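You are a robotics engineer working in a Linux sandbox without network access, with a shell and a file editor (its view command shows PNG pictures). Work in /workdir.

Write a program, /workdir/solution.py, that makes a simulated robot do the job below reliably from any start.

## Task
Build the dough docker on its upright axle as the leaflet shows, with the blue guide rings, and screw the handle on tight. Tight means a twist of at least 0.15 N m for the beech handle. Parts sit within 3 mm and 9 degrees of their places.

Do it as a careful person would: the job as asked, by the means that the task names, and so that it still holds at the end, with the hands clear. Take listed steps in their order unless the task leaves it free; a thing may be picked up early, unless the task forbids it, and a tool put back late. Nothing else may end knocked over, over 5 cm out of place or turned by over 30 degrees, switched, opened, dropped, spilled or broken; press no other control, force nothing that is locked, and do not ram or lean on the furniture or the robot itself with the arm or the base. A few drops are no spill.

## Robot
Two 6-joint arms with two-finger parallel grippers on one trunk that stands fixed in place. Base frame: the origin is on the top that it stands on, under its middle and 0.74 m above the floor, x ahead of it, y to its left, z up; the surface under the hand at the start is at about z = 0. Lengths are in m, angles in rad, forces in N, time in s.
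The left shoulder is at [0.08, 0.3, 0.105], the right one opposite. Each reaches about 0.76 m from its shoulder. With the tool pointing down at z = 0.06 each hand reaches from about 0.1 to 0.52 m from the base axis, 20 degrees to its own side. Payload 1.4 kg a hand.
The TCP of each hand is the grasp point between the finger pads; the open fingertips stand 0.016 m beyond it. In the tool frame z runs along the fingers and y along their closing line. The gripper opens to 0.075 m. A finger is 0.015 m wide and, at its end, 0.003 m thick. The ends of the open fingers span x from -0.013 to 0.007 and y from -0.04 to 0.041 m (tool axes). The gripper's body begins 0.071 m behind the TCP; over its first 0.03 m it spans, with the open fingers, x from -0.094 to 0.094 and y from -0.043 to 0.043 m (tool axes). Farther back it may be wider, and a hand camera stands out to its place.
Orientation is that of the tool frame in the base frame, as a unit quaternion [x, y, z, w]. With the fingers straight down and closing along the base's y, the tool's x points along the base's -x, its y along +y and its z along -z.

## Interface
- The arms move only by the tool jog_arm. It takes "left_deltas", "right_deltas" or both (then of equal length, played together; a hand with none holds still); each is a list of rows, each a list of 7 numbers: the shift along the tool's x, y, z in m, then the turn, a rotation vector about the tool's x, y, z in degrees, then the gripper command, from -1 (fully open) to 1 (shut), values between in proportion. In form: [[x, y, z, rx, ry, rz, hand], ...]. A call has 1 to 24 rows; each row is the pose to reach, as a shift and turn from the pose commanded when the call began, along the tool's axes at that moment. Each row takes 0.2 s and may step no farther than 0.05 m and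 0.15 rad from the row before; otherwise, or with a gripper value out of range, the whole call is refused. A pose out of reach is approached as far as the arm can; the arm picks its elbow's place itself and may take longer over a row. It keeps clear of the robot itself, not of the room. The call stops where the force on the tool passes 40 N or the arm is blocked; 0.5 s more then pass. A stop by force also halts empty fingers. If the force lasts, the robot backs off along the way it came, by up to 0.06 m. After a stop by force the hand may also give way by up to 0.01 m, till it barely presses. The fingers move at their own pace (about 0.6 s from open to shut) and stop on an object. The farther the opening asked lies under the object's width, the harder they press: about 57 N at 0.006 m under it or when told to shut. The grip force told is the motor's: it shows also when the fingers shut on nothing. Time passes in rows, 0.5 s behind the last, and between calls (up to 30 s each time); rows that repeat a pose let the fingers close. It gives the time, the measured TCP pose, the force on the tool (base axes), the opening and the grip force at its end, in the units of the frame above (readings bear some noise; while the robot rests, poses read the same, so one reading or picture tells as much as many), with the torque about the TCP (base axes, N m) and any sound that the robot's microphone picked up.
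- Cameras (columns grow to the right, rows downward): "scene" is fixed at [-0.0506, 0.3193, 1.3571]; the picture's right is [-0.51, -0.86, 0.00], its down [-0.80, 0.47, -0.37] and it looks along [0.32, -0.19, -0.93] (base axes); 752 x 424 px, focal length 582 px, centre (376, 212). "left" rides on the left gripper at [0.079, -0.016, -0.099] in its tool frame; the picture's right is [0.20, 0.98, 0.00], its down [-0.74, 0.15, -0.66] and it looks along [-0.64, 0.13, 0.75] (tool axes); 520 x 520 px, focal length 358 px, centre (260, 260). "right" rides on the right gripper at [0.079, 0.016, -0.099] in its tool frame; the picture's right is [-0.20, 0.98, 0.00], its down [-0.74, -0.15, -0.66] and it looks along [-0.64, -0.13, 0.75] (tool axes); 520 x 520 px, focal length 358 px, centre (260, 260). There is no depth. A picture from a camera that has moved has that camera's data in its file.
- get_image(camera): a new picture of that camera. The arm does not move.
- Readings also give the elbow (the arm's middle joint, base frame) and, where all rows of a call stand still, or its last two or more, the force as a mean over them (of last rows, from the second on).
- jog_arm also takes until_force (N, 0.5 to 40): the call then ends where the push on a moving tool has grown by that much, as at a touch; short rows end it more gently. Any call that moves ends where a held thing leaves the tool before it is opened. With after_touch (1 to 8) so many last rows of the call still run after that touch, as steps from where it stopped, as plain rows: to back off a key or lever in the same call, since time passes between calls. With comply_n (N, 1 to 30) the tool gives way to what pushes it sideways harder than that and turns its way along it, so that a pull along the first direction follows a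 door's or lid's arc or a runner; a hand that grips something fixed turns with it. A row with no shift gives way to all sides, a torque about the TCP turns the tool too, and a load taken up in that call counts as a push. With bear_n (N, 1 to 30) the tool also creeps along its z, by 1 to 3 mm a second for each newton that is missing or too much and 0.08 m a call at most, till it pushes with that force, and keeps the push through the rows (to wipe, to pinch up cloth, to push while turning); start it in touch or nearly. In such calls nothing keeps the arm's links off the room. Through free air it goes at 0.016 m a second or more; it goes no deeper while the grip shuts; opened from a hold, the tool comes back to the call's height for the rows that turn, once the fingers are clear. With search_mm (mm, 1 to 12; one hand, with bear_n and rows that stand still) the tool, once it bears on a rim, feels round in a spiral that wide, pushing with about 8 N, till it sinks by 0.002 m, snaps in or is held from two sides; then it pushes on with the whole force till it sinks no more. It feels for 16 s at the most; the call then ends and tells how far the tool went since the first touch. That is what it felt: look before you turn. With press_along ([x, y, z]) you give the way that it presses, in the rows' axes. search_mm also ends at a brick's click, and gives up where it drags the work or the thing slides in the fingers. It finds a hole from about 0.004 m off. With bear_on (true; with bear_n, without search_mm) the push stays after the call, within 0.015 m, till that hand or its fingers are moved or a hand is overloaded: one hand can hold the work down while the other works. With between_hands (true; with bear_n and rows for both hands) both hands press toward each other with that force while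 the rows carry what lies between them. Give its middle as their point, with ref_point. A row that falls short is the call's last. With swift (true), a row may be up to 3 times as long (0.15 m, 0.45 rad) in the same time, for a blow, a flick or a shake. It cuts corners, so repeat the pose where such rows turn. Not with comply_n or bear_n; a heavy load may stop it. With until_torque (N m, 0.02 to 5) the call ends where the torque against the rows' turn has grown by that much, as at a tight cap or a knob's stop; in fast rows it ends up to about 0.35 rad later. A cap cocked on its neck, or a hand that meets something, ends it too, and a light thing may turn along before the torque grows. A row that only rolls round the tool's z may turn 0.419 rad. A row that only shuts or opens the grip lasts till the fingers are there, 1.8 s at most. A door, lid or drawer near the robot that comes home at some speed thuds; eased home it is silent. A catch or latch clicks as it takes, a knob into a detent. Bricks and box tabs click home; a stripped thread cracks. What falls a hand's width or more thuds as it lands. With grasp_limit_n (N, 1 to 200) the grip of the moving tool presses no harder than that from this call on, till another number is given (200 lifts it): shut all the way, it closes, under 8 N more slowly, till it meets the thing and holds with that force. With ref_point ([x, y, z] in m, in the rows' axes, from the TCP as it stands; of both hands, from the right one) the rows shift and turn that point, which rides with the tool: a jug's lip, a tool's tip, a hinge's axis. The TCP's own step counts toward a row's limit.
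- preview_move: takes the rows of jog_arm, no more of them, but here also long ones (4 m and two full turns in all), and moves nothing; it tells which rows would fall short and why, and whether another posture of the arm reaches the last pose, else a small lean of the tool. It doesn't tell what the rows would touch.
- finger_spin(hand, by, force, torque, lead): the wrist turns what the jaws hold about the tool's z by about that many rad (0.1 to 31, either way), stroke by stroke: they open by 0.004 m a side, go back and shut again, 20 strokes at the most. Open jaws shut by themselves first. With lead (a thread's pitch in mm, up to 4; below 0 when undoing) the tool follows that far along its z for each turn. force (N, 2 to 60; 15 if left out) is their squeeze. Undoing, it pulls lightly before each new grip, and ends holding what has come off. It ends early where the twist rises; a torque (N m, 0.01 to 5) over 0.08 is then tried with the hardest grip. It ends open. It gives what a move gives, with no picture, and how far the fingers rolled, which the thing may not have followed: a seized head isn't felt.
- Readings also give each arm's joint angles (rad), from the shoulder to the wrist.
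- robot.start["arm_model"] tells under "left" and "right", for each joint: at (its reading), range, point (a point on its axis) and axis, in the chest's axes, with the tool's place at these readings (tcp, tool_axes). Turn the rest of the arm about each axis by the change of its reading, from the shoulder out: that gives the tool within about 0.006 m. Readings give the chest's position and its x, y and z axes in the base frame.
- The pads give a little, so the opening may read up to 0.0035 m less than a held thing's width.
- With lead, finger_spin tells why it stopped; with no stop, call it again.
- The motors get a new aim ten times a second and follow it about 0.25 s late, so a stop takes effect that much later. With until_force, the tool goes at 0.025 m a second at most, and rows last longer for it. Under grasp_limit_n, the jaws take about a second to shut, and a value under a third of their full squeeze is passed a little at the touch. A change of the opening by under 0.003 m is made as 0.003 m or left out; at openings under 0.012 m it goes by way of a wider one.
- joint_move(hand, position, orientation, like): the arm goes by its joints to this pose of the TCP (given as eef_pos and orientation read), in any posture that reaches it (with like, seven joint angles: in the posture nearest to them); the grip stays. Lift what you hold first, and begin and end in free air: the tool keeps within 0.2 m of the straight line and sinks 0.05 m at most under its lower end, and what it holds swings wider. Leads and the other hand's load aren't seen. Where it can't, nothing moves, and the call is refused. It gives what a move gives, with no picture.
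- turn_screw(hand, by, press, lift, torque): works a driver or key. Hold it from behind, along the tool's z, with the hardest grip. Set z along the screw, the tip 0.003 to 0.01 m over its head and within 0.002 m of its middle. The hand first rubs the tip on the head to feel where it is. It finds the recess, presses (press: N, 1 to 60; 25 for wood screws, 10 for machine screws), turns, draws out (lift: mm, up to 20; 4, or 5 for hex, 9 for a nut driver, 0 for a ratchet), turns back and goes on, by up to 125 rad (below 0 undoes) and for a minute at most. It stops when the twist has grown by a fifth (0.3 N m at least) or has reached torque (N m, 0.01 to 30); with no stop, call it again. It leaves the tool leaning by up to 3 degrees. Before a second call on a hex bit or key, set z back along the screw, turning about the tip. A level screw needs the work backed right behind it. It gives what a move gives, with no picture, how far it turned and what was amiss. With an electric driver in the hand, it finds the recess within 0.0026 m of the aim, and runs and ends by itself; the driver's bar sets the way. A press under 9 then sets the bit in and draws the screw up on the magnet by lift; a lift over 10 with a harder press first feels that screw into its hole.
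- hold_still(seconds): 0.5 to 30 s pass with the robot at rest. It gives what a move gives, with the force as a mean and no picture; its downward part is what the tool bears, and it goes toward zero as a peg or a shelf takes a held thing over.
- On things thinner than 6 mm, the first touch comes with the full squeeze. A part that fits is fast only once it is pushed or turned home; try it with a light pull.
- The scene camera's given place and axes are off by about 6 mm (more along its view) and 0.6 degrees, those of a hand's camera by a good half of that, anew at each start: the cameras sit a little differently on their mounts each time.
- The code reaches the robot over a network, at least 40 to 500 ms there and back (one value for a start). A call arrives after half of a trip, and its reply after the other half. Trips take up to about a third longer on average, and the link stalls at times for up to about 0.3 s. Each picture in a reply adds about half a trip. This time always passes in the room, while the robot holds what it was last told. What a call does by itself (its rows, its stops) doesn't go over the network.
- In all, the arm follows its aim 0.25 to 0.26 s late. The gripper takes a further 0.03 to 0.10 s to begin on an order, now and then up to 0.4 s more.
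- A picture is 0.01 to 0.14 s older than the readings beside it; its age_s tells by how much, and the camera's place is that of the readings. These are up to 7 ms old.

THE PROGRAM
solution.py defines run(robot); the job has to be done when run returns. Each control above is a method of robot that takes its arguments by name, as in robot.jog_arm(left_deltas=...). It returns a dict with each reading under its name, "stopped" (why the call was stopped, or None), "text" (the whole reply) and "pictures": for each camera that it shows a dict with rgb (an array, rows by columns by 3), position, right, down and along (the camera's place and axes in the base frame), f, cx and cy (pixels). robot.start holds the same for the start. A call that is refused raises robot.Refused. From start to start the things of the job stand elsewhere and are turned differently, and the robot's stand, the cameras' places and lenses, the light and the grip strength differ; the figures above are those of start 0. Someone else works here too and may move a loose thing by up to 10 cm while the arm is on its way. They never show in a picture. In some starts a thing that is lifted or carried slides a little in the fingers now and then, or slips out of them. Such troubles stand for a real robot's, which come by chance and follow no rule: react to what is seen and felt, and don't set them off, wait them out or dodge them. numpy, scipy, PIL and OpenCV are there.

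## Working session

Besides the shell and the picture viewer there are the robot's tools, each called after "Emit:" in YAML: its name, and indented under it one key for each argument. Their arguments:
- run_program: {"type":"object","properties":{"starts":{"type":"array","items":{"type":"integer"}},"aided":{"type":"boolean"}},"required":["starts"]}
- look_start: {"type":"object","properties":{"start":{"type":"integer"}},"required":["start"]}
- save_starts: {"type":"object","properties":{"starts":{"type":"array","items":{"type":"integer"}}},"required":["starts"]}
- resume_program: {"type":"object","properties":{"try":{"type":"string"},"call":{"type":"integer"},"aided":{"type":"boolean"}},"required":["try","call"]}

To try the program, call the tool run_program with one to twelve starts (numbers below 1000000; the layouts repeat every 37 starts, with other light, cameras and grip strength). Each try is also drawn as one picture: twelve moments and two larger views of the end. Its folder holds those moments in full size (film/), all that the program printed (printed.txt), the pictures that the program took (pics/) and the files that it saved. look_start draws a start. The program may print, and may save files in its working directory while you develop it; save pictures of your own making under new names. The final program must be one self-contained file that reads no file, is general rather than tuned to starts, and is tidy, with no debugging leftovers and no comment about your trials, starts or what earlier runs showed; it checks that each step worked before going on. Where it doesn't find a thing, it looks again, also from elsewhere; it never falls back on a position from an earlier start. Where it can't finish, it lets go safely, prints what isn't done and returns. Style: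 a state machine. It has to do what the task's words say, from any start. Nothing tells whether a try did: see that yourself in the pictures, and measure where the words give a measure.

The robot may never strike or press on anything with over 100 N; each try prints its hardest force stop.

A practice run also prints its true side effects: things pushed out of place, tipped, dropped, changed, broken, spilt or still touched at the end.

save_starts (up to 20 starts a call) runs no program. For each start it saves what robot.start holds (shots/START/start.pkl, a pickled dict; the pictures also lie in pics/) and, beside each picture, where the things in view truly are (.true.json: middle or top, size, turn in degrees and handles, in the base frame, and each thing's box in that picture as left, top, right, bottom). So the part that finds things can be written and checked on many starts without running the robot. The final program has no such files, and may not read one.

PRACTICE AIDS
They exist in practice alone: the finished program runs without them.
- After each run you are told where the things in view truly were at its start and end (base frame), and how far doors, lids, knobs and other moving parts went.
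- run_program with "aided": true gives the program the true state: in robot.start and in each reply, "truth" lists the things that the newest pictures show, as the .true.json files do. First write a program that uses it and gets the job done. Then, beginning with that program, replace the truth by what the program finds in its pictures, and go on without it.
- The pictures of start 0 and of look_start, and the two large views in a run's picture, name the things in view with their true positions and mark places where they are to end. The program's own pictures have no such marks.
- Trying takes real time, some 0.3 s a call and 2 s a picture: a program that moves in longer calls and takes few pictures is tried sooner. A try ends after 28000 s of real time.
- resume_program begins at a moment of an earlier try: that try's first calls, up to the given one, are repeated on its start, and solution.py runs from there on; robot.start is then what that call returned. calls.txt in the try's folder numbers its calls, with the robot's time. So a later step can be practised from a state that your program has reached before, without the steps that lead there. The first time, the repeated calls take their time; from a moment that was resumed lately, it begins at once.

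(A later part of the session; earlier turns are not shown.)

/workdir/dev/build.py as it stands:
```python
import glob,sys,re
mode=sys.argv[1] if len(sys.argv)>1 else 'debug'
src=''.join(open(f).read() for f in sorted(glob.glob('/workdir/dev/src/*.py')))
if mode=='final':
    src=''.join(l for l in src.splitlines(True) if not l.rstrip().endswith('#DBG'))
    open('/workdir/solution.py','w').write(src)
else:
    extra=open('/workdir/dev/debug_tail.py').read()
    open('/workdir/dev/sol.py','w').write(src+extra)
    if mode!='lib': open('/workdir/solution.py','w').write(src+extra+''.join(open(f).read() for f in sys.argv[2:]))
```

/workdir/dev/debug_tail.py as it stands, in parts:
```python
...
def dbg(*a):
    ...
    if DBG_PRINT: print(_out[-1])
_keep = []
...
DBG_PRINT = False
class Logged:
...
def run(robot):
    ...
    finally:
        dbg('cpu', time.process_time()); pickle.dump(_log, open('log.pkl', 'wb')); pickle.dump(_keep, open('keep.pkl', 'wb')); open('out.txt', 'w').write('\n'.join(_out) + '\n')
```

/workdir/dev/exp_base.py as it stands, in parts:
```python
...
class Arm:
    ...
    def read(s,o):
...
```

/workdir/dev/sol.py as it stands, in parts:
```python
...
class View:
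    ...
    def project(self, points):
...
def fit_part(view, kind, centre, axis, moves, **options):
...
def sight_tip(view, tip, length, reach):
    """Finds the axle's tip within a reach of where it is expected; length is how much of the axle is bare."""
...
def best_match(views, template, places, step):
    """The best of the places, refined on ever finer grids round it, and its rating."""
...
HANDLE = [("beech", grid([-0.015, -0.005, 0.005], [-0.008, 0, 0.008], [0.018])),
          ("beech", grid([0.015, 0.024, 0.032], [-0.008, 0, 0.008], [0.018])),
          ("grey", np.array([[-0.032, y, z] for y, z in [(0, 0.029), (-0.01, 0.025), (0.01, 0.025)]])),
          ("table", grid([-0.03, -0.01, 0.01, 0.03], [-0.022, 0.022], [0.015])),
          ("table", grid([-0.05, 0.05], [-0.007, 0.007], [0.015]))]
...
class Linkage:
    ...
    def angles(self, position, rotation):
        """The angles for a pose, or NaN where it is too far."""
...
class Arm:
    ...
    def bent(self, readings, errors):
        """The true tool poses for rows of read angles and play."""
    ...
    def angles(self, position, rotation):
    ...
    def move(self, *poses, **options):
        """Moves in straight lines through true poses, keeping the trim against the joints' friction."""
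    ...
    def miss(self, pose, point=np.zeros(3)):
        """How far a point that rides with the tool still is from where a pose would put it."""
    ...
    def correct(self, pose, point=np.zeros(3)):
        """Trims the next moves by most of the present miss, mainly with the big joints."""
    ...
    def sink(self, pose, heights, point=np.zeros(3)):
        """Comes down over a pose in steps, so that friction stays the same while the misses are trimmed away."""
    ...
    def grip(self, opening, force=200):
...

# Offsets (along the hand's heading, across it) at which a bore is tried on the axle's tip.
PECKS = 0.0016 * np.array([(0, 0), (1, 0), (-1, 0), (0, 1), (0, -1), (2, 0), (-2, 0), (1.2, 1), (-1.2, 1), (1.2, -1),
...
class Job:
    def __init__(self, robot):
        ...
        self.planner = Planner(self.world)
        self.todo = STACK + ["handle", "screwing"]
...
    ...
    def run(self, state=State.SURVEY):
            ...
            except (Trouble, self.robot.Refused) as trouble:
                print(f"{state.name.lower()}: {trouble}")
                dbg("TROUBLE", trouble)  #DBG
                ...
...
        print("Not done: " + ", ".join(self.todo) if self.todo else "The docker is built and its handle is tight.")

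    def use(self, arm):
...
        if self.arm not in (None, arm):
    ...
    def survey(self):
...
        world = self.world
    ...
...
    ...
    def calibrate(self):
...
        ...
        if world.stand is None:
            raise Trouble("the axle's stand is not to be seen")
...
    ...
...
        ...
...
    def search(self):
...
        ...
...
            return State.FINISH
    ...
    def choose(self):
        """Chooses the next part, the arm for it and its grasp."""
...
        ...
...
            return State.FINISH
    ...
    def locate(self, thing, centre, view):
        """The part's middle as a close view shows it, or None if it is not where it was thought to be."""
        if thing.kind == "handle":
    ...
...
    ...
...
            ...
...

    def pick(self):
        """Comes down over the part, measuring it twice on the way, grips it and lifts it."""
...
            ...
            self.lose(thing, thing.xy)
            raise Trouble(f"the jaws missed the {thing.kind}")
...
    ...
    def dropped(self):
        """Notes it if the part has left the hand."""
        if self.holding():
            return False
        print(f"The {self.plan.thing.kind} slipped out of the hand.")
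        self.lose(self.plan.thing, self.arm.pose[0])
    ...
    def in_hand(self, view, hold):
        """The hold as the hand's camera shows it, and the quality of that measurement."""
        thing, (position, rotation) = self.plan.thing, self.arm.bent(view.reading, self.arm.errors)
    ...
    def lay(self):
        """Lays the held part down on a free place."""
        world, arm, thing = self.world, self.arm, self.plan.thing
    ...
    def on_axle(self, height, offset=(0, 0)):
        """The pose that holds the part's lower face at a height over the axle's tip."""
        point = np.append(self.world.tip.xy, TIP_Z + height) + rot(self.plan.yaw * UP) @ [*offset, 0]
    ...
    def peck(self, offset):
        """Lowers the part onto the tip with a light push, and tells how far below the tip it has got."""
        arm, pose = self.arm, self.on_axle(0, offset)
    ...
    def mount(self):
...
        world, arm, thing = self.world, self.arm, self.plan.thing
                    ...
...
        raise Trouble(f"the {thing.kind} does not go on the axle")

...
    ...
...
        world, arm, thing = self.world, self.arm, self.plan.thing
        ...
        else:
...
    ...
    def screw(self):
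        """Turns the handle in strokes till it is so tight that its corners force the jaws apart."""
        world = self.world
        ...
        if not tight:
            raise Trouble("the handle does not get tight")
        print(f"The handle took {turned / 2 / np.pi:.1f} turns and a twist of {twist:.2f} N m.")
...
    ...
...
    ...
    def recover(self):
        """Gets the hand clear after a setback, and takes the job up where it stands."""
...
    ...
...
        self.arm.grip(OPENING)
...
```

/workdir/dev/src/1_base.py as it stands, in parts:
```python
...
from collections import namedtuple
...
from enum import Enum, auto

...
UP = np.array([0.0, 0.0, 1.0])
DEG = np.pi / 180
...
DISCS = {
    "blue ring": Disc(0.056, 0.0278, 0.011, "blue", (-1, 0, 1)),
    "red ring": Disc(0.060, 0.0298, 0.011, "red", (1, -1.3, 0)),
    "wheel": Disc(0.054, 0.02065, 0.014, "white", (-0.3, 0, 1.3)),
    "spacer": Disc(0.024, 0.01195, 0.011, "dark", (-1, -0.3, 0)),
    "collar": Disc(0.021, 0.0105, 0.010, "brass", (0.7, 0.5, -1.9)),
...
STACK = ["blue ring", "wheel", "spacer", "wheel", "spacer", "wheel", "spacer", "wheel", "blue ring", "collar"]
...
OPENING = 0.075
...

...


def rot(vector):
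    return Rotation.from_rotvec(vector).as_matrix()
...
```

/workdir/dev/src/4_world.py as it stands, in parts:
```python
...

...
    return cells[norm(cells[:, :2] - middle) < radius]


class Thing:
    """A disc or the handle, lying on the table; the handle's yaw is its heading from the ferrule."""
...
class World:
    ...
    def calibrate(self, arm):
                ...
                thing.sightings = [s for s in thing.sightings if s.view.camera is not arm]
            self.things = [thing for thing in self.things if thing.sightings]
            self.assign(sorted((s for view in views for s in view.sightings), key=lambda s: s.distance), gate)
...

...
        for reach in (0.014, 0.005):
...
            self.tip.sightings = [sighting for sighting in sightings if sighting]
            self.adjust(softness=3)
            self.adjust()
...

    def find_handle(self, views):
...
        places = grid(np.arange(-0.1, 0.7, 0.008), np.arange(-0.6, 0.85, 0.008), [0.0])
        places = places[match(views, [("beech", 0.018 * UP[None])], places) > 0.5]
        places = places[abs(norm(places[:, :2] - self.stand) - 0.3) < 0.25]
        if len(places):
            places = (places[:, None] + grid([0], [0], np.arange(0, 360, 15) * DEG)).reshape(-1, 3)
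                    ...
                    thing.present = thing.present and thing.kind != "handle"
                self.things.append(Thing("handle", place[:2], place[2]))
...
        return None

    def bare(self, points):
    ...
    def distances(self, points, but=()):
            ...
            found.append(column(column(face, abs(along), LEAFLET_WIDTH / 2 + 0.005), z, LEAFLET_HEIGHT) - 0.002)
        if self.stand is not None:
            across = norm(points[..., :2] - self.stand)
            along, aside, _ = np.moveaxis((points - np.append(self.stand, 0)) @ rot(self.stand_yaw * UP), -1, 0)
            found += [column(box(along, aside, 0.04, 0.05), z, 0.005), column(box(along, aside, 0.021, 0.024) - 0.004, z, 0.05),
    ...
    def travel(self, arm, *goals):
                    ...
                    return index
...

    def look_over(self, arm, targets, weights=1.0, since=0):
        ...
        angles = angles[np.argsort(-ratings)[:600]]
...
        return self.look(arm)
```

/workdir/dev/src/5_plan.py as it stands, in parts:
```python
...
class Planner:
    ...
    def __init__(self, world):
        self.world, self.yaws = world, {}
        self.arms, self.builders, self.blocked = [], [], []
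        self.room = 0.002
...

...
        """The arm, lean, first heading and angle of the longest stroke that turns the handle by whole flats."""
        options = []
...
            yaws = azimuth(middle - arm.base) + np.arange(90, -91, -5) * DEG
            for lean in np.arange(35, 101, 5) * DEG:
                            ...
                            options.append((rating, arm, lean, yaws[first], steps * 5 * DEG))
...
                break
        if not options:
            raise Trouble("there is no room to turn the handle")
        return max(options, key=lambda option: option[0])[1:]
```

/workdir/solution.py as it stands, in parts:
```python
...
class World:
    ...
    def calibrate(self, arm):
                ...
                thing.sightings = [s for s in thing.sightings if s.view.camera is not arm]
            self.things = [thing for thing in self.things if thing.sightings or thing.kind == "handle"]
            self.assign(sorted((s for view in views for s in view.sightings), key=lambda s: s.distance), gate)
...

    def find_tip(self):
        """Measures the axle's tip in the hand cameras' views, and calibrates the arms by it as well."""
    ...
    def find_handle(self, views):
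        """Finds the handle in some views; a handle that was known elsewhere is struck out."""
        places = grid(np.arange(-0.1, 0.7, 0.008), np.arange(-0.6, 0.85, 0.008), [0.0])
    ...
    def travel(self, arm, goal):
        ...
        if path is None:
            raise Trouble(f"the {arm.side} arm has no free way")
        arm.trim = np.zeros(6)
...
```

View /workdir/dev/a.png

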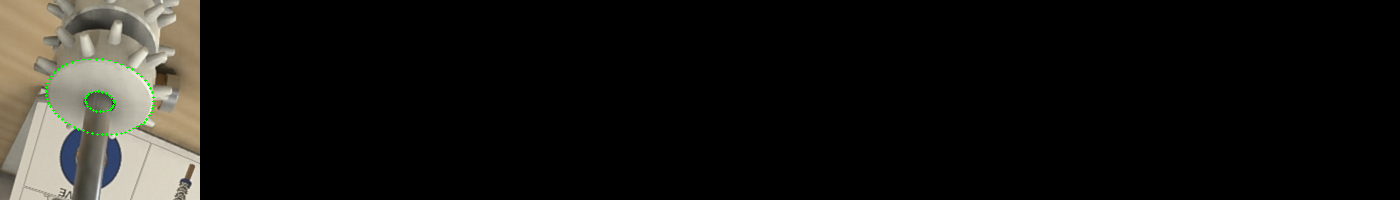

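```bash
cd /workdir/dev && cat > src/6_job.py <<'E'


# ---------------------------------------------------------------- the job

class State(Enum):
    SURVEY = auto()
    CALIBRATE = auto()
    ALIGN = auto()
    CHOOSE = auto()
    SEARCH = auto()
    PICK = auto()
    LAY = auto()
    MOUNT = auto()
    CHECK = auto()
    SCREW = auto()
    RECOVER = auto()
    FINISH = auto()
    RELEASE = auto()
    DONE = auto()


# Offsets (along the hand's heading, across it) at which a bore is tried on the axle's tip.
PECKS = 0.0016 * np.array([(0, 0), (1, 0), (-1, 0), (0, 1), (0, -1), (2, 0), (-2, 0), (1.2, 1), (-1.2, 1), (1.2, -1),
                           (-1.2, -1), (3, 0), (-3, 0)])
# Where the hand looks at the tip from: its turn from the mounting heading, how far behind and how far above the tip.
TIP_LOOKS = [(40 * DEG, 0.025, 0.035), (-40 * DEG, 0.025, 0.035), (0, 0.03, 0.055), (0, 0, 0.03), (65 * DEG, 0.03, 0.045),
             (-65 * DEG, 0.03, 0.045), (20 * DEG, 0, 0.035), (-20 * DEG, 0, 0.035), (10 * DEG, 0.05, 0.04), (0, 0.015, 0.02)]


class Job:
    def __init__(self, robot):
        self.robot, self.world = robot, World(robot)
        self.planner = Planner(self.world)
        self.todo = STACK + ["handle", "screwing"]
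        self.arm = self.plan = self.hold = self.gripped = self.reference = self.lost_at = None
        self.to_calibrate, self.to_align = [], []
        self.searches = self.search_start = self.setbacks = self.picks = 0

    def run(self, state=State.SURVEY):
        while state is not State.DONE:
            dbg("==", state.name, self.todo[:1])  #DBG
            try:
                state = getattr(self, state.name.lower())()
            except (Trouble, self.robot.Refused) as trouble:
                print(f"{state.name.lower()}: {trouble}")
                dbg("TROUBLE", trouble)  #DBG
                self.setbacks += 1
                endings = {State.FINISH: State.RELEASE, State.RELEASE: State.DONE}
                state = endings.get(state, State.RECOVER if self.setbacks < 8 else State.FINISH)
        print("Not done: " + ", ".join(self.todo) if self.todo else "The docker is built and its handle is tight.")

    def use(self, arm):
        """Makes an arm the working one, once the other is out of the way."""
        if self.arm not in (None, arm):
            self.park(self.arm)
        self.arm = arm

    def park(self, arm):
        yaws = arm.mirror[1] * np.array([60, 80, 40]) * DEG
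        self.world.travel(arm, *arm.angles(arm.base + 0.2 * heading(yaws) + 0.33 * UP, leaning(yaws, 50 * DEG)))

    def progress(self):
        self.todo.pop(0)
        self.setbacks = self.picks = 0

    # -- looking round

    def survey(self):
        """Raises both arms out of the way and looks for the stand from above."""
        world = self.world
        if not world.views:
            world.look(world.scene)
            for arm in world.arms:
                position, rotation = arm.pose
                side = np.cross(UP, heading(arm.read_angles[0]))
                arm.move(*[(position * [1, 1, 0] + z * UP, rot(-lean * DEG * side) @ rotation) for z, lean in ((0.17, 12), (0.32, 45))])
        for arm in world.arms:
            self.park(arm)
        world.look(world.scene)
        world.find_stand()
        if world.stand is not None:
            world.find_clutter()
        middle = np.array([0.35, 0.1]) if world.stand is None else world.stand
        self.to_calibrate = sorted(world.arms, key=lambda arm: norm(middle - arm.base[:2]) - 0.08 * arm.mirror[1])
        return State.CALIBRATE

    def unseen(self):
        """Whether any of the discs that are needed has not been seen well yet."""
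        seen = [thing.kind for thing in self.world.things if thing.present and thing.sure]
        return any(seen.count(kind) < STACK.count(kind) for kind in STACK)

    def calibrate(self):
        """Has an arm look over the table, which finds the parts and calibrates the arm."""
        world, arm = self.world, self.to_calibrate[0]
        self.use(arm)
        arm.grip(OPENING)
        for looks in (5, 4):
            for _ in range(looks):
                cells = table_cells(arm.base[:2] + [0.3, 0] if world.stand is None else world.stand, 0.42)
                things = [thing.centre for thing in world.things if thing.present]
                world.look_over(arm, np.vstack([cells, *things]), np.repeat([1.0, 12.0], [len(cells), len(things)]))
            world.calibrate(arm)
        if world.stand is None:
            raise Trouble("the axle's stand is not to be seen")
        sightings = [s for thing in world.things if len(thing.sightings) > 1 for s in thing.sightings if s.view.camera is arm]
        arm.calibrated = world.scene.calibrated = len(sightings) > 11 or not self.planner.arms
        dbg("things", arm.side, len(sightings), [(t.kind, len(t.sightings), t.xy.round(3).tolist()) for t in world.things if t.present], (arm.errors / arm.spread).round(1))  #DBG
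        world.scene.calibrated = True
        world.weed()
        if arm.calibrated:
            self.planner.arms.append(arm)
            self.to_align.insert(0, arm)
            for _ in range(3):
                cells = table_cells(world.stand, 0.4, 0.02)
                cells = cells[~world.bare(cells) & (world.distances(cells, but=("table", "clutter")) > 0.015)]
                if len(cells) and self.unseen():
                    world.look_over(arm, cells, 1 / (0.1 + norm(cells - arm.base)) ** 2)
        self.to_calibrate.pop(0)
        return State.CALIBRATE if self.to_calibrate else State.ALIGN

    def align(self):
        """Has an arm measure the axle's tip from round the pose in which it would bring the parts there."""
        world, planner, arm = self.world, self.planner, self.to_align[0]
        yaw = planner.axle_yaw(arm, "wheel", Hold(np.array([0.008, 0, 0.017]), 45 * DEG))
        if np.isfinite(yaw):
            self.use(arm)
            arm.grip(OPENING)
            for count, (turn, behind, above) in enumerate(TIP_LOOKS, 1):
                parts, leans = grid([1, 0.7, 0.4], np.array([36, 42, 48, 56]) * DEG).T
                yaws = yaw + turn * parts
                goals = arm.angles(np.append(world.stand, TIP_Z + above) - behind * heading(yaws), leaning(yaws, leans))
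                with suppress(NoWay):
                    world.travel(arm, *goals[world.clearance(arm, goals) > 0.012][:3])
                    world.look(arm)
                if count >= 4 and count % 2 == 0 and world.find_tip(arm) > (3 if count < 8 else 2):
                    planner.builders.insert(0, arm)
                    break
        self.to_align.pop(0)
        if self.to_align:
            return State.ALIGN
        world.find_stand()
        world.find_handle(world.views)
        world.find_clutter()
        planner.yaws.clear()
        dbg("builders", [a.side for a in planner.builders], [(t.kind, round(t.support), t.xy.round(3).tolist()) for t in world.things if t.present])  #DBG
        if not planner.builders:
            print("The axle's tip is not to be seen.")
        return State.CHOOSE if planner.builders else State.FINISH

    def search(self):
        """Looks for the next part again: first where it was lost, then everywhere and with each hand."""
        world, arms = self.world, self.planner.arms
        self.searches += 1
        if self.searches > 24:
            print(f"There is no {self.todo[0]} to be had.")
            return State.FINISH
        if self.searches == 1:
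            self.search_start = len(world.views)
        if self.searches % 7 == 2:
            self.park(self.arm)
            world.look(world.scene)
        else:
            self.use(self.arm if self.searches < 5 else arms[(self.searches - 5) // 5 % len(arms)])
            self.arm.grip(OPENING)
            near = self.lost_at is not None and self.searches < 5
            cells = table_cells(self.lost_at, 0.13) if near else table_cells(world.stand, 0.5)
            world.look_over(self.arm, cells, since=self.search_start)
        if self.todo[0] == "handle":
            world.find_handle(world.views[self.search_start:])
        world.find_clutter()
        return State.CHOOSE

    # -- fetching a part

    def choose(self):
        """Chooses the next part, the arm for it and its grasp."""
        self.plan = plan = self.planner.plan(self.todo, self.arm)
        if plan is None:
            return State.SEARCH
        dbg("plan", plan.arm.side, plan.thing.kind, plan.thing.xy, plan.grasp / DEG, round(plan.cost, 1), plan.yaw, plan.place)  #DBG
        self.picks += 1
        if self.picks > 20:
            print(f"The {self.todo[0]} cannot be brought to the axle.")
            return State.FINISH
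        self.use(plan.arm)
        return State.PICK

    def lose(self, thing, where):
        thing.present, self.lost_at, self.hold, self.arm.load = False, where[:2], None, NO_LOAD
        dbg("LOST", thing.kind, where)  #DBG

    def locate(self, thing, centre, view):
        """The part's middle as a close view shows it, or None if it is not where it was thought to be."""
        if thing.kind == "handle":
            place, rating = best_match([view], HANDLE, np.append(thing.xy, thing.yaw)[None], np.array([0.008, 0.008, 15 * DEG]))
            shift = np.append(place[:2] - thing.xy, 0) @ rot(thing.yaw * UP)
            dbg(" handle", rating, shift, wrap(place[2] - thing.yaw) / DEG)  #DBG
            return centre if rating > 0.55 and (abs(shift) < [0.013, 0.007, 1]).all() else None
        moves = np.diag([0.004, 0.004, 0.001, 0, 0, 0])[:3]
        fit = fit_part(view, thing.kind, centre, UP, moves, reaches=(8, 4, 2, 1.5))
        dbg(" fit", ((fit.centre - thing.centre) * 1e3).round(1), fit.quality)  #DBG
        return fit.centre if fit.quality > 0.45 and norm(fit.centre - centre) < 0.008 else None

    def confirm_handle(self):
        """Looks at the handle afresh from two sides, and tells whether the plan still fits it."""
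        world, known, first = self.world, self.plan.thing, len(self.world.views)
        for _ in range(2):
            world.look_over(self.arm, known.centre + circle(0.05), since=first)
        seen = world.find_handle(world.views[first:])
        if seen is None:
            self.lose(known, known.xy)
            return False
        self.plan = self.plan._replace(thing=seen)
        return norm(seen.xy - known.xy) < 0.005 and abs(wrap(seen.yaw - known.yaw)) < 10 * DEG

    def descend(self, pose, heights):
        """Comes down to a pose at the table. One that the arm does not get to is not tried again."""
        arm = self.arm
        arm.sink(pose, heights)
        if 0.0025 < norm(arm.miss(pose)) < 0.007:
            arm.sink(pose, heights[-1:])
        if norm(arm.miss(pose)) > 0.005:
            self.planner.blocked.append((arm, arm.angles(*pose)))
            arm.trim = np.zeros(6)
            arm.move((pose[0] + ABOVE * UP, pose[1]))
            raise Stopped(f"the {arm.side} hand does not get down to the table")

    def pick(self):
        """Comes down over the part, measuring it twice on the way, grips it and lifts it."""
        if self.plan.thing.kind == "handle" and not self.confirm_handle():
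            return State.CHOOSE
        world, planner, (_, arm, thing, grasp, _, _) = self.world, self.planner, self.plan
        centre, (position, rotation) = thing.centre, grasp_pose(thing, grasp)
        hover, room = (position + ABOVE * UP, rotation), planner.gaps(arm, grasp_pose(thing, grasp[None]), thing)[0]
        arm.opening = opening_for(thing)
        try:
            world.travel(arm, arm.angles(*hover))
        except NoWay:
            planner.blocked.append((arm, arm.angles(position, rotation)))
            raise
        for heights in ([0.034, 0.02], [0.012, 0.005, 0.0]):
            centre = self.locate(thing, centre, world.look(arm))
            if centre is None or not thing.present:
                self.lose(thing, thing.xy)
            if not thing.present or planner.gaps(arm, grasp_pose(thing, grasp[None]), thing)[0] < min(room, 0.003) - 0.004:
                arm.move(hover)
                return State.CHOOSE
            if heights[-1]:
                arm.sink(grasp_pose(thing, grasp, centre), heights)
        self.descend(grasp_pose(thing, grasp, centre), heights)
        arm.grip(0.0)
        self.gripped, thing.xy = arm.pose, centre[:2]
        dbg(" shut", arm.width)  #DBG
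        if not self.holding():
            planner.blocked.append((arm, arm.angles(position, rotation)))
            arm.grip(opening_for(thing))
            arm.move(hover)
            self.lose(thing, thing.xy)
            raise Trouble(f"the jaws missed the {thing.kind}")
        self.hold, thing.present = hold_of(thing, centre, thing.axis, self.gripped), False
        self.searches, self.lost_at = 0, None
        self.reference = self.in_hand(world.picture(arm), self.hold)
        stations = np.linspace(0, thing.length, 7)[1::2] if thing.kind == "handle" else [thing.length / 2]
        arm.load = np.array([[*(self.hold.point + upright(self.hold) * station), thing.span / 2 + 0.002] for station in stations])
        arm.move((self.gripped[0] + ABOVE * UP, self.gripped[1]), step=0.015)
        return State.LAY if self.plan.yaw is None else State.MOUNT

    def holding(self):
        return abs(self.arm.width - self.plan.thing.span) < 0.005

    def dropped(self):
        """Notes it if the part has left the hand."""
        if self.holding():
            return False
        print(f"The {self.plan.thing.kind} slipped out of the hand.")
        self.lose(self.plan.thing, self.arm.pose[0])
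        self.arm.grip(opening_for(self.plan.thing))
        return True

    def in_hand(self, view, hold):
        """The hold as the hand's camera shows it, and the quality of that measurement."""
        thing, (position, rotation) = self.plan.thing, self.arm.bent(view.reading, self.arm.errors)
        dbg_keep("hand", view, kind=thing.kind, hold=tuple(hold), pose=(position, rotation))  #DBG
        hidden, view.hidden = view.hidden, np.zeros_like(view.hidden)
        axis = rotation @ upright(hold)
        moves = np.zeros((4, 6))
        moves[:3, :3], moves[3, 3:] = np.diag([0.003, 0.0007, 0.003]) @ rotation.T, 5 * DEG * rotation[:, 1]
        centre = position + rotation @ hold.point + axis * thing.length / 2
        fit = fit_part(view, thing.kind, centre, axis, moves, reaches=(8, 4, 2, 1.5))
        seen = hold_of(thing, fit.centre, fit.axis, (position, rotation))
        dbg(" in hand", (hold.point * 1e3).round(1), round(hold.lean / DEG, 1), (seen.point * 1e3).round(1), round(seen.lean / DEG, 1), fit.quality)  #DBG
        return seen, fit.quality

    def lay(self):
        """Lays the held part down on a free place."""
        world, arm, thing = self.world, self.arm, self.plan.thing
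        if self.dropped():
            return State.CHOOSE
        planned = [] if self.plan.place is None else [self.plan.place]
        places = np.array([*planned, *self.planner.places(arm, thing, self.gripped)[:40:10], np.append(thing.xy, 0)])
        positions, rotations = shifted(self.gripped, thing, places)
        index = world.travel(arm, *arm.angles(positions + ABOVE * UP, rotations))
        if self.dropped():
            return State.CHOOSE
        self.descend((positions[index], rotations[index]), [0.025, 0.012, 0.005, 0.0005])
        arm.grip(opening_for(thing))
        self.hold, arm.load = None, NO_LOAD
        world.things.append(Thing(thing.kind, places[index, :2], thing.yaw + places[index, 2]))
        arm.move((positions[index] + ABOVE * UP, rotations[index]))
        return State.CHOOSE

    # -- building

    def on_axle(self, height, offset=(0, 0)):
        """The pose that holds the part's lower face at a height over the axle's tip."""
        point = np.append(self.world.tip.xy, TIP_Z + height) + rot(self.plan.yaw * UP) @ [*offset, 0]
        return over(point, self.hold, self.plan.yaw)

    def peck(self, offset):
        """Lowers the part onto the tip with a light push, and tells how far below the tip it has got."""
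        arm, pose = self.arm, self.on_axle(0, offset)
        arm.move(self.on_axle(0.018, offset), step=0.012)
        arm.sink(pose, [0.013, 0.008, 0.004], self.hold.point)
        arm.move(self.on_axle(-0.013, offset), step=0.004)
        dbg(" peck", offset * 1e3, (arm.miss(pose, self.hold.point) @ rot(self.plan.yaw * UP) * 1e3).round(1))  #DBG
        return arm.miss(pose, self.hold.point)[2]

    def mount(self):
        """Brings the part over the axle, finds the tip with its bore and slides it on."""
        world, arm, thing = self.world, self.arm, self.plan.thing
        if self.dropped():
            return State.CHOOSE
        world.travel(arm, arm.angles(*self.on_axle(ABOVE)), arm.angles(*self.on_axle(0.035)))
        arm.sink(self.on_axle(0), [0.035, 0.022], self.hold.point)
        if self.dropped():
            return State.CHECK
        view = world.picture(arm)
        self.in_hand(view, self.hold)
        tip, shift = np.append(world.tip.xy, TIP_Z), np.zeros(2)
        sighting = sight_tip(view, tip, min(TIP_Z - world.seat, 0.04), 0.004)
        if sighting:
            ray = view.ray(sighting.pixel)
            shift[1] = (view.position + ray * (ray @ (tip - view.position)) - tip) @ np.cross(UP, heading(self.plan.yaw))
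        dbg(" tip", shift * 1e3, sighting and (sighting.pixel - view.project(tip)).round(1))  #DBG
        level = self.peck(shift + [0, 0.008]) if thing.kind == "handle" else 0.0
        for offset in PECKS + shift:
            depth = self.peck(offset) - level
            if not self.holding():
                self.let_go(self.on_axle(-0.013, offset))
                return State.CHECK
            if thing.kind == "handle" and depth > 0.0035:
                self.let_go(self.on_axle(-depth - level, offset))
                return State.CHECK
            if thing.kind != "handle" and depth > 0.006:
                low = self.on_axle(max(world.seat + 0.002 - TIP_Z, -0.07 - thing.length / 2), offset)
                arm.move(low, step=0.008)
                dbg(" low", (arm.miss(low) * 1e3).round(1))  #DBG
                if arm.miss(low)[2] > -0.007 or not self.holding():
                    self.let_go(low)
                    return State.CHECK
        raise Trouble(f"the {thing.kind} does not go on the axle")

    def let_go(self, pose):
        """Opens the jaws at a pose on the axle, and draws the hand back from the handle."""
        arm, thing = self.arm, self.plan.thing
        if thing.kind == "handle":
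            arm.move(pose)
        arm.grip(max(opening_for(thing), 0.06))
        self.hold, arm.load = None, NO_LOAD
        if thing.kind == "handle":
            arm.move(drawn_back(pose), step=0.015)

    def check(self):
        """Looks whether the part is in its place on the axle."""
        world, arm, thing = self.world, self.arm, self.plan.thing
        if thing.kind == "handle":
            world.axle_top = TIP_Z + HANDLE_LENGTH
            dbg_keep("stands", world.picture(arm), tip=world.tip.xy)  #DBG
            self.progress()
            return State.SCREW
        disc, hold = DISCS[thing.kind], hold_of(thing, thing.centre, thing.axis, self.gripped)
        centre = np.append(world.tip.xy, world.seat + disc.height / 2)
        for height in (0.055, 0.04, 0.075):
            height = max(world.seat + height, TIP_Z - 0.075)
            arm.move(over(np.append(world.tip.xy, height), hold, self.plan.yaw), step=0.015)
            view = world.picture(arm)
            fit = fit_part(view, thing.kind, centre, UP, np.diag([0.001, 0.001, 0.002, 0, 0, 0])[:3], reaches=(6, 3, 2, 1.5))
            share = view.share(disc.colour, fit.centre + circle(0.8 * disc.radius, disc.height / 2, 24))[0]
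            dbg(" seat", ((fit.centre - centre) * 1e3).round(1), fit.quality, share)  #DBG
            if fit.quality + share > 0.95:
                world.seat += disc.height
                self.progress()
                break
        else:
            print(f"The {thing.kind} is not in its place.")
            self.lose(thing, world.stand)
        arm.move(over(np.append(world.tip.xy, TIP_Z + ABOVE), hold, self.plan.yaw), step=0.02)
        return State.CHOOSE

    def screw(self):
        """Turns the handle in strokes till it is so tight that its corners force the jaws apart."""
        world = self.world
        middle, point = np.append(world.tip.xy, TIP_Z + 0.042), np.array([0, 0, 0.004])
        arm, lean, first, stroke = self.planner.strokes(point, middle, self.arm)
        dbg("strokes", arm.side, lean / DEG, first / DEG, stroke / DEG)  #DBG

        def pose(angle, down=0.0):
            return over(middle - down * UP, Hold(point, lean), first - angle)

        def swing(start, end):
            arm.move(*[pose(angle) for angle in np.linspace(start, end, 25)])

        self.use(arm)
        arm.opening = 0.06
        world.travel(arm, arm.angles(*drawn_back(pose(stroke / 2))))
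        arm.move(pose(stroke / 2), step=0.015)
        angle, turned, widths, twists, tight = stroke / 2, 0.0, [], [], False
        while not tight and turned < 9 * 2 * np.pi:
            swing(angle, 0)
            angle = 0
            arm.correct(pose(0), point)
            arm.move(pose(0))
            arm.grip(0.0, force=32)
            if abs(arm.width - HANDLE_FLATS) > 0.005:
                break
            widths.append(arm.width)
            row = []  #DBG
            for angle in np.arange(15 * DEG, stroke + 0.01, 15 * DEG):
                arm.move(*[pose(angle - back * DEG, 0.004) for back in (10, 5, 0)], turn=0.07)
                twists.append(arm.moment[2])
                twist, turned = twists[-1] - np.median(twists), turned + 15 * DEG
                tight = arm.width > np.median(widths) + 0.0008 and twist > 0.22
                row.append((round(arm.width * 1e3, 1), round(float(twists[-1]), 2)))  #DBG
                if tight:
                    break
            dbg(" stroke", round(turned / DEG), (arm.miss(pose(angle), point) * 1e3).round(1), round(widths[-1] * 1e3, 1), row)  #DBG
            arm.grip(0.06)
        arm.grip(0.06)
        swing(angle, stroke / 2)
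        arm.move(drawn_back(pose(stroke / 2)), step=0.015)
        dbg_keep("screwed", world.picture(arm), tip=world.tip.xy)  #DBG
        if not tight:
            raise Trouble("the handle does not get tight")
        print(f"The handle took {turned / 2 / np.pi:.1f} turns and a twist of {twist:.2f} N m.")
        self.progress()
        return State.FINISH

    # -- ending

    def clear(self):
        """Lifts a held part off the axle and lays it down, or opens an empty hand; then takes the hand away."""
        arm = self.arm
        if self.hold is not None:
            position, rotation = arm.pose
            if self.plan.yaw is not None and norm((position + rotation @ self.hold.point)[:2] - self.world.tip.xy) < 0.015:
                arm.move(self.on_axle(0.035), step=0.012)
            self.plan = self.plan._replace(yaw=None, place=None)
            self.lay()
        if arm is not None:
            arm.grip(max(arm.opening, 0.06) if self.todo[:1] == ["screwing"] else arm.opening or OPENING)
            self.park(arm)

    def recover(self):
        """Gets the hand clear after a setback, and takes the job up where it stands."""
        self.clear()
        if self.to_calibrate:
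            return State.CALIBRATE
        if self.to_align:
            return State.ALIGN
        if not self.planner.builders:
            return State.SURVEY
        return State.SCREW if self.todo[0] == "screwing" else State.CHOOSE

    def finish(self):
        self.clear()
        return State.DONE

    def release(self):
        """Lets go where the hand is, when it cannot be taken away."""
        self.arm.grip(OPENING)
        return State.DONE


def run(robot):
    Job(robot).run()
E
python - <<'E'
def sub(s,old,new,count=1):
    assert s.count(old)>=1,old
    return s.replace(old,new)
def span(s,a,b): return s[s.index(a):s.index(b,s.index(a))]
s=open('src/1_base.py').read()
s=sub(s,'from enum import','from contextlib import suppress\nfrom enum import')
s=sub(s,'''def rot(vector):''','''class NoWay(Trouble):
    """There is no free path for an arm."""


def rot(vector):''')
open('src/1_base.py','w').write(s)
s=open('src/4_world.py').read()
s=sub(s,'raise Trouble(f"the {arm.side} arm has no free way")','raise NoWay(f"the {arm.side} arm has no free way")')
s=sub(s,'''        goals = angles[self.clearance(arm, angles) > 0.035][:6]
        if len(goals):
            self.travel(arm, *goals)
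''','''        with suppress(NoWay):
            self.travel(arm, *angles[self.clearance(arm, angles) > 0.035][:6])
''')
s=sub(s,'''class Thing:''','''def table_cells(middle, radius, step=0.04):
    cells = grid(np.arange(-0.04, 0.72, step), np.arange(-0.6, 0.9, step), [0.0])
    return cells[norm(cells[:, :2] - middle) < radius]


class Thing:''')
s=sub(s,span(s,'    def find_tip(self):','    def find_handle('),'''    def find_tip(self, arm):
        """Measures the axle's tip in the hand cameras' views and calibrates the arms by it; tells how many of an arm's views agree."""
        self.tip.xy = self.stand if self.tip.xy is None else self.tip.xy
        views = [view for view in self.views if view.camera is not self.scene and view.camera.calibrated]
        for reach in (0.014, 0.005):
            sightings = (sight_tip(view, np.append(self.tip.xy, TIP_Z), 0.045, reach) for view in views)
            self.tip.sightings = [sighting for sighting in sightings if sighting]
            self.adjust(softness=3)
            self.adjust()
        tip = np.append(self.tip.xy, TIP_Z)
        dbg("tip", self.tip.xy, self.stand, [(s.view.camera.side[0], *(s.view.project(tip) - s.pixel).round(1).tolist()) for s in self.tip.sightings])  #DBG
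        return sum(s.view.camera is arm and norm(s.view.project(tip) - s.pixel) < 3 for s in self.tip.sightings)

''')
s=sub(s,"        view.bare_axle = min(TIP_Z - self.seat, 0.045) if not len(self.arms[0].load) + len(self.arms[1].load) else 0\n","")
s=sub(s,'''        """Finds the handle in some views; a handle that was known elsewhere is struck out."""''','''        """The handle as some views show it, or None; a handle that was known elsewhere is struck out."""''')
s=sub(s,'''        if self.stand is not None:
            places = places[abs(norm(places[:, :2] - self.stand) - 0.3) < 0.25]
''','''        places = places[abs(norm(places[:, :2] - self.stand) - 0.3) < 0.25]
''')
s=sub(s,'''                self.things.append(Thing("handle", place[:2], place[2]))
''','''                self.things.append(Thing("handle", place[:2], place[2]))
                return self.things[-1]
        return None
''')
s=sub(s,'''if thing.sightings or thing.kind == "handle"]''','''if thing.sightings]''')
open('src/4_world.py','w').write(s)
s=open('src/5_plan.py').read()
s=sub(s,'def strokes(self, hold_point, middle):','def strokes(self, hold_point, middle, working):')
s=sub(s,'''        options = []
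        for arm in self.builders:
            yaws = azimuth(middle''','''        options = []
        for arm in sorted(self.builders, key=lambda arm: arm is not working):
            yaws = azimuth(middle''')
s=sub(s,'''        if not options:
            raise Trouble("there is no room to turn the handle")
''','''            if options and max(option[-1] for option in options) > 1:
                break
        if not options:
            raise Trouble("there is no room to turn the handle")
''')
open('src/5_plan.py','w').write(s)
s=open('src/6_job.py').read()
s=sub(s,"arm.calibrated = world.scene.calibrated = len(sightings) > 11 or not self.planner.arms","arm.calibrated = len(sightings) > 11 or not self.planner.arms")
open('src/6_job.py','w').write(s)
s=open('debug_tail.py').read()
s=sub(s,"DBG_PRINT = False","""_keep = []
def dbg_keep(tag, view, **data):
    _keep.append((len(_log) - 1, tag, view.camera.side if hasattr(view.camera, 'side') else 'scene', view.position, view.axes, view.camera.wood, np.packbits(view.hidden), data))
DBG_PRINT = False""")
s=sub(s,"pickle.dump(_log, open('log.pkl', 'wb'));","pickle.dump(_log, open('log.pkl', 'wb')); pickle.dump(_keep, open('keep.pkl', 'wb'));")
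open('debug_tail.py','w').write(s)
E
python build.py lib && python -c "import sol"
```

```text
(no output)
```

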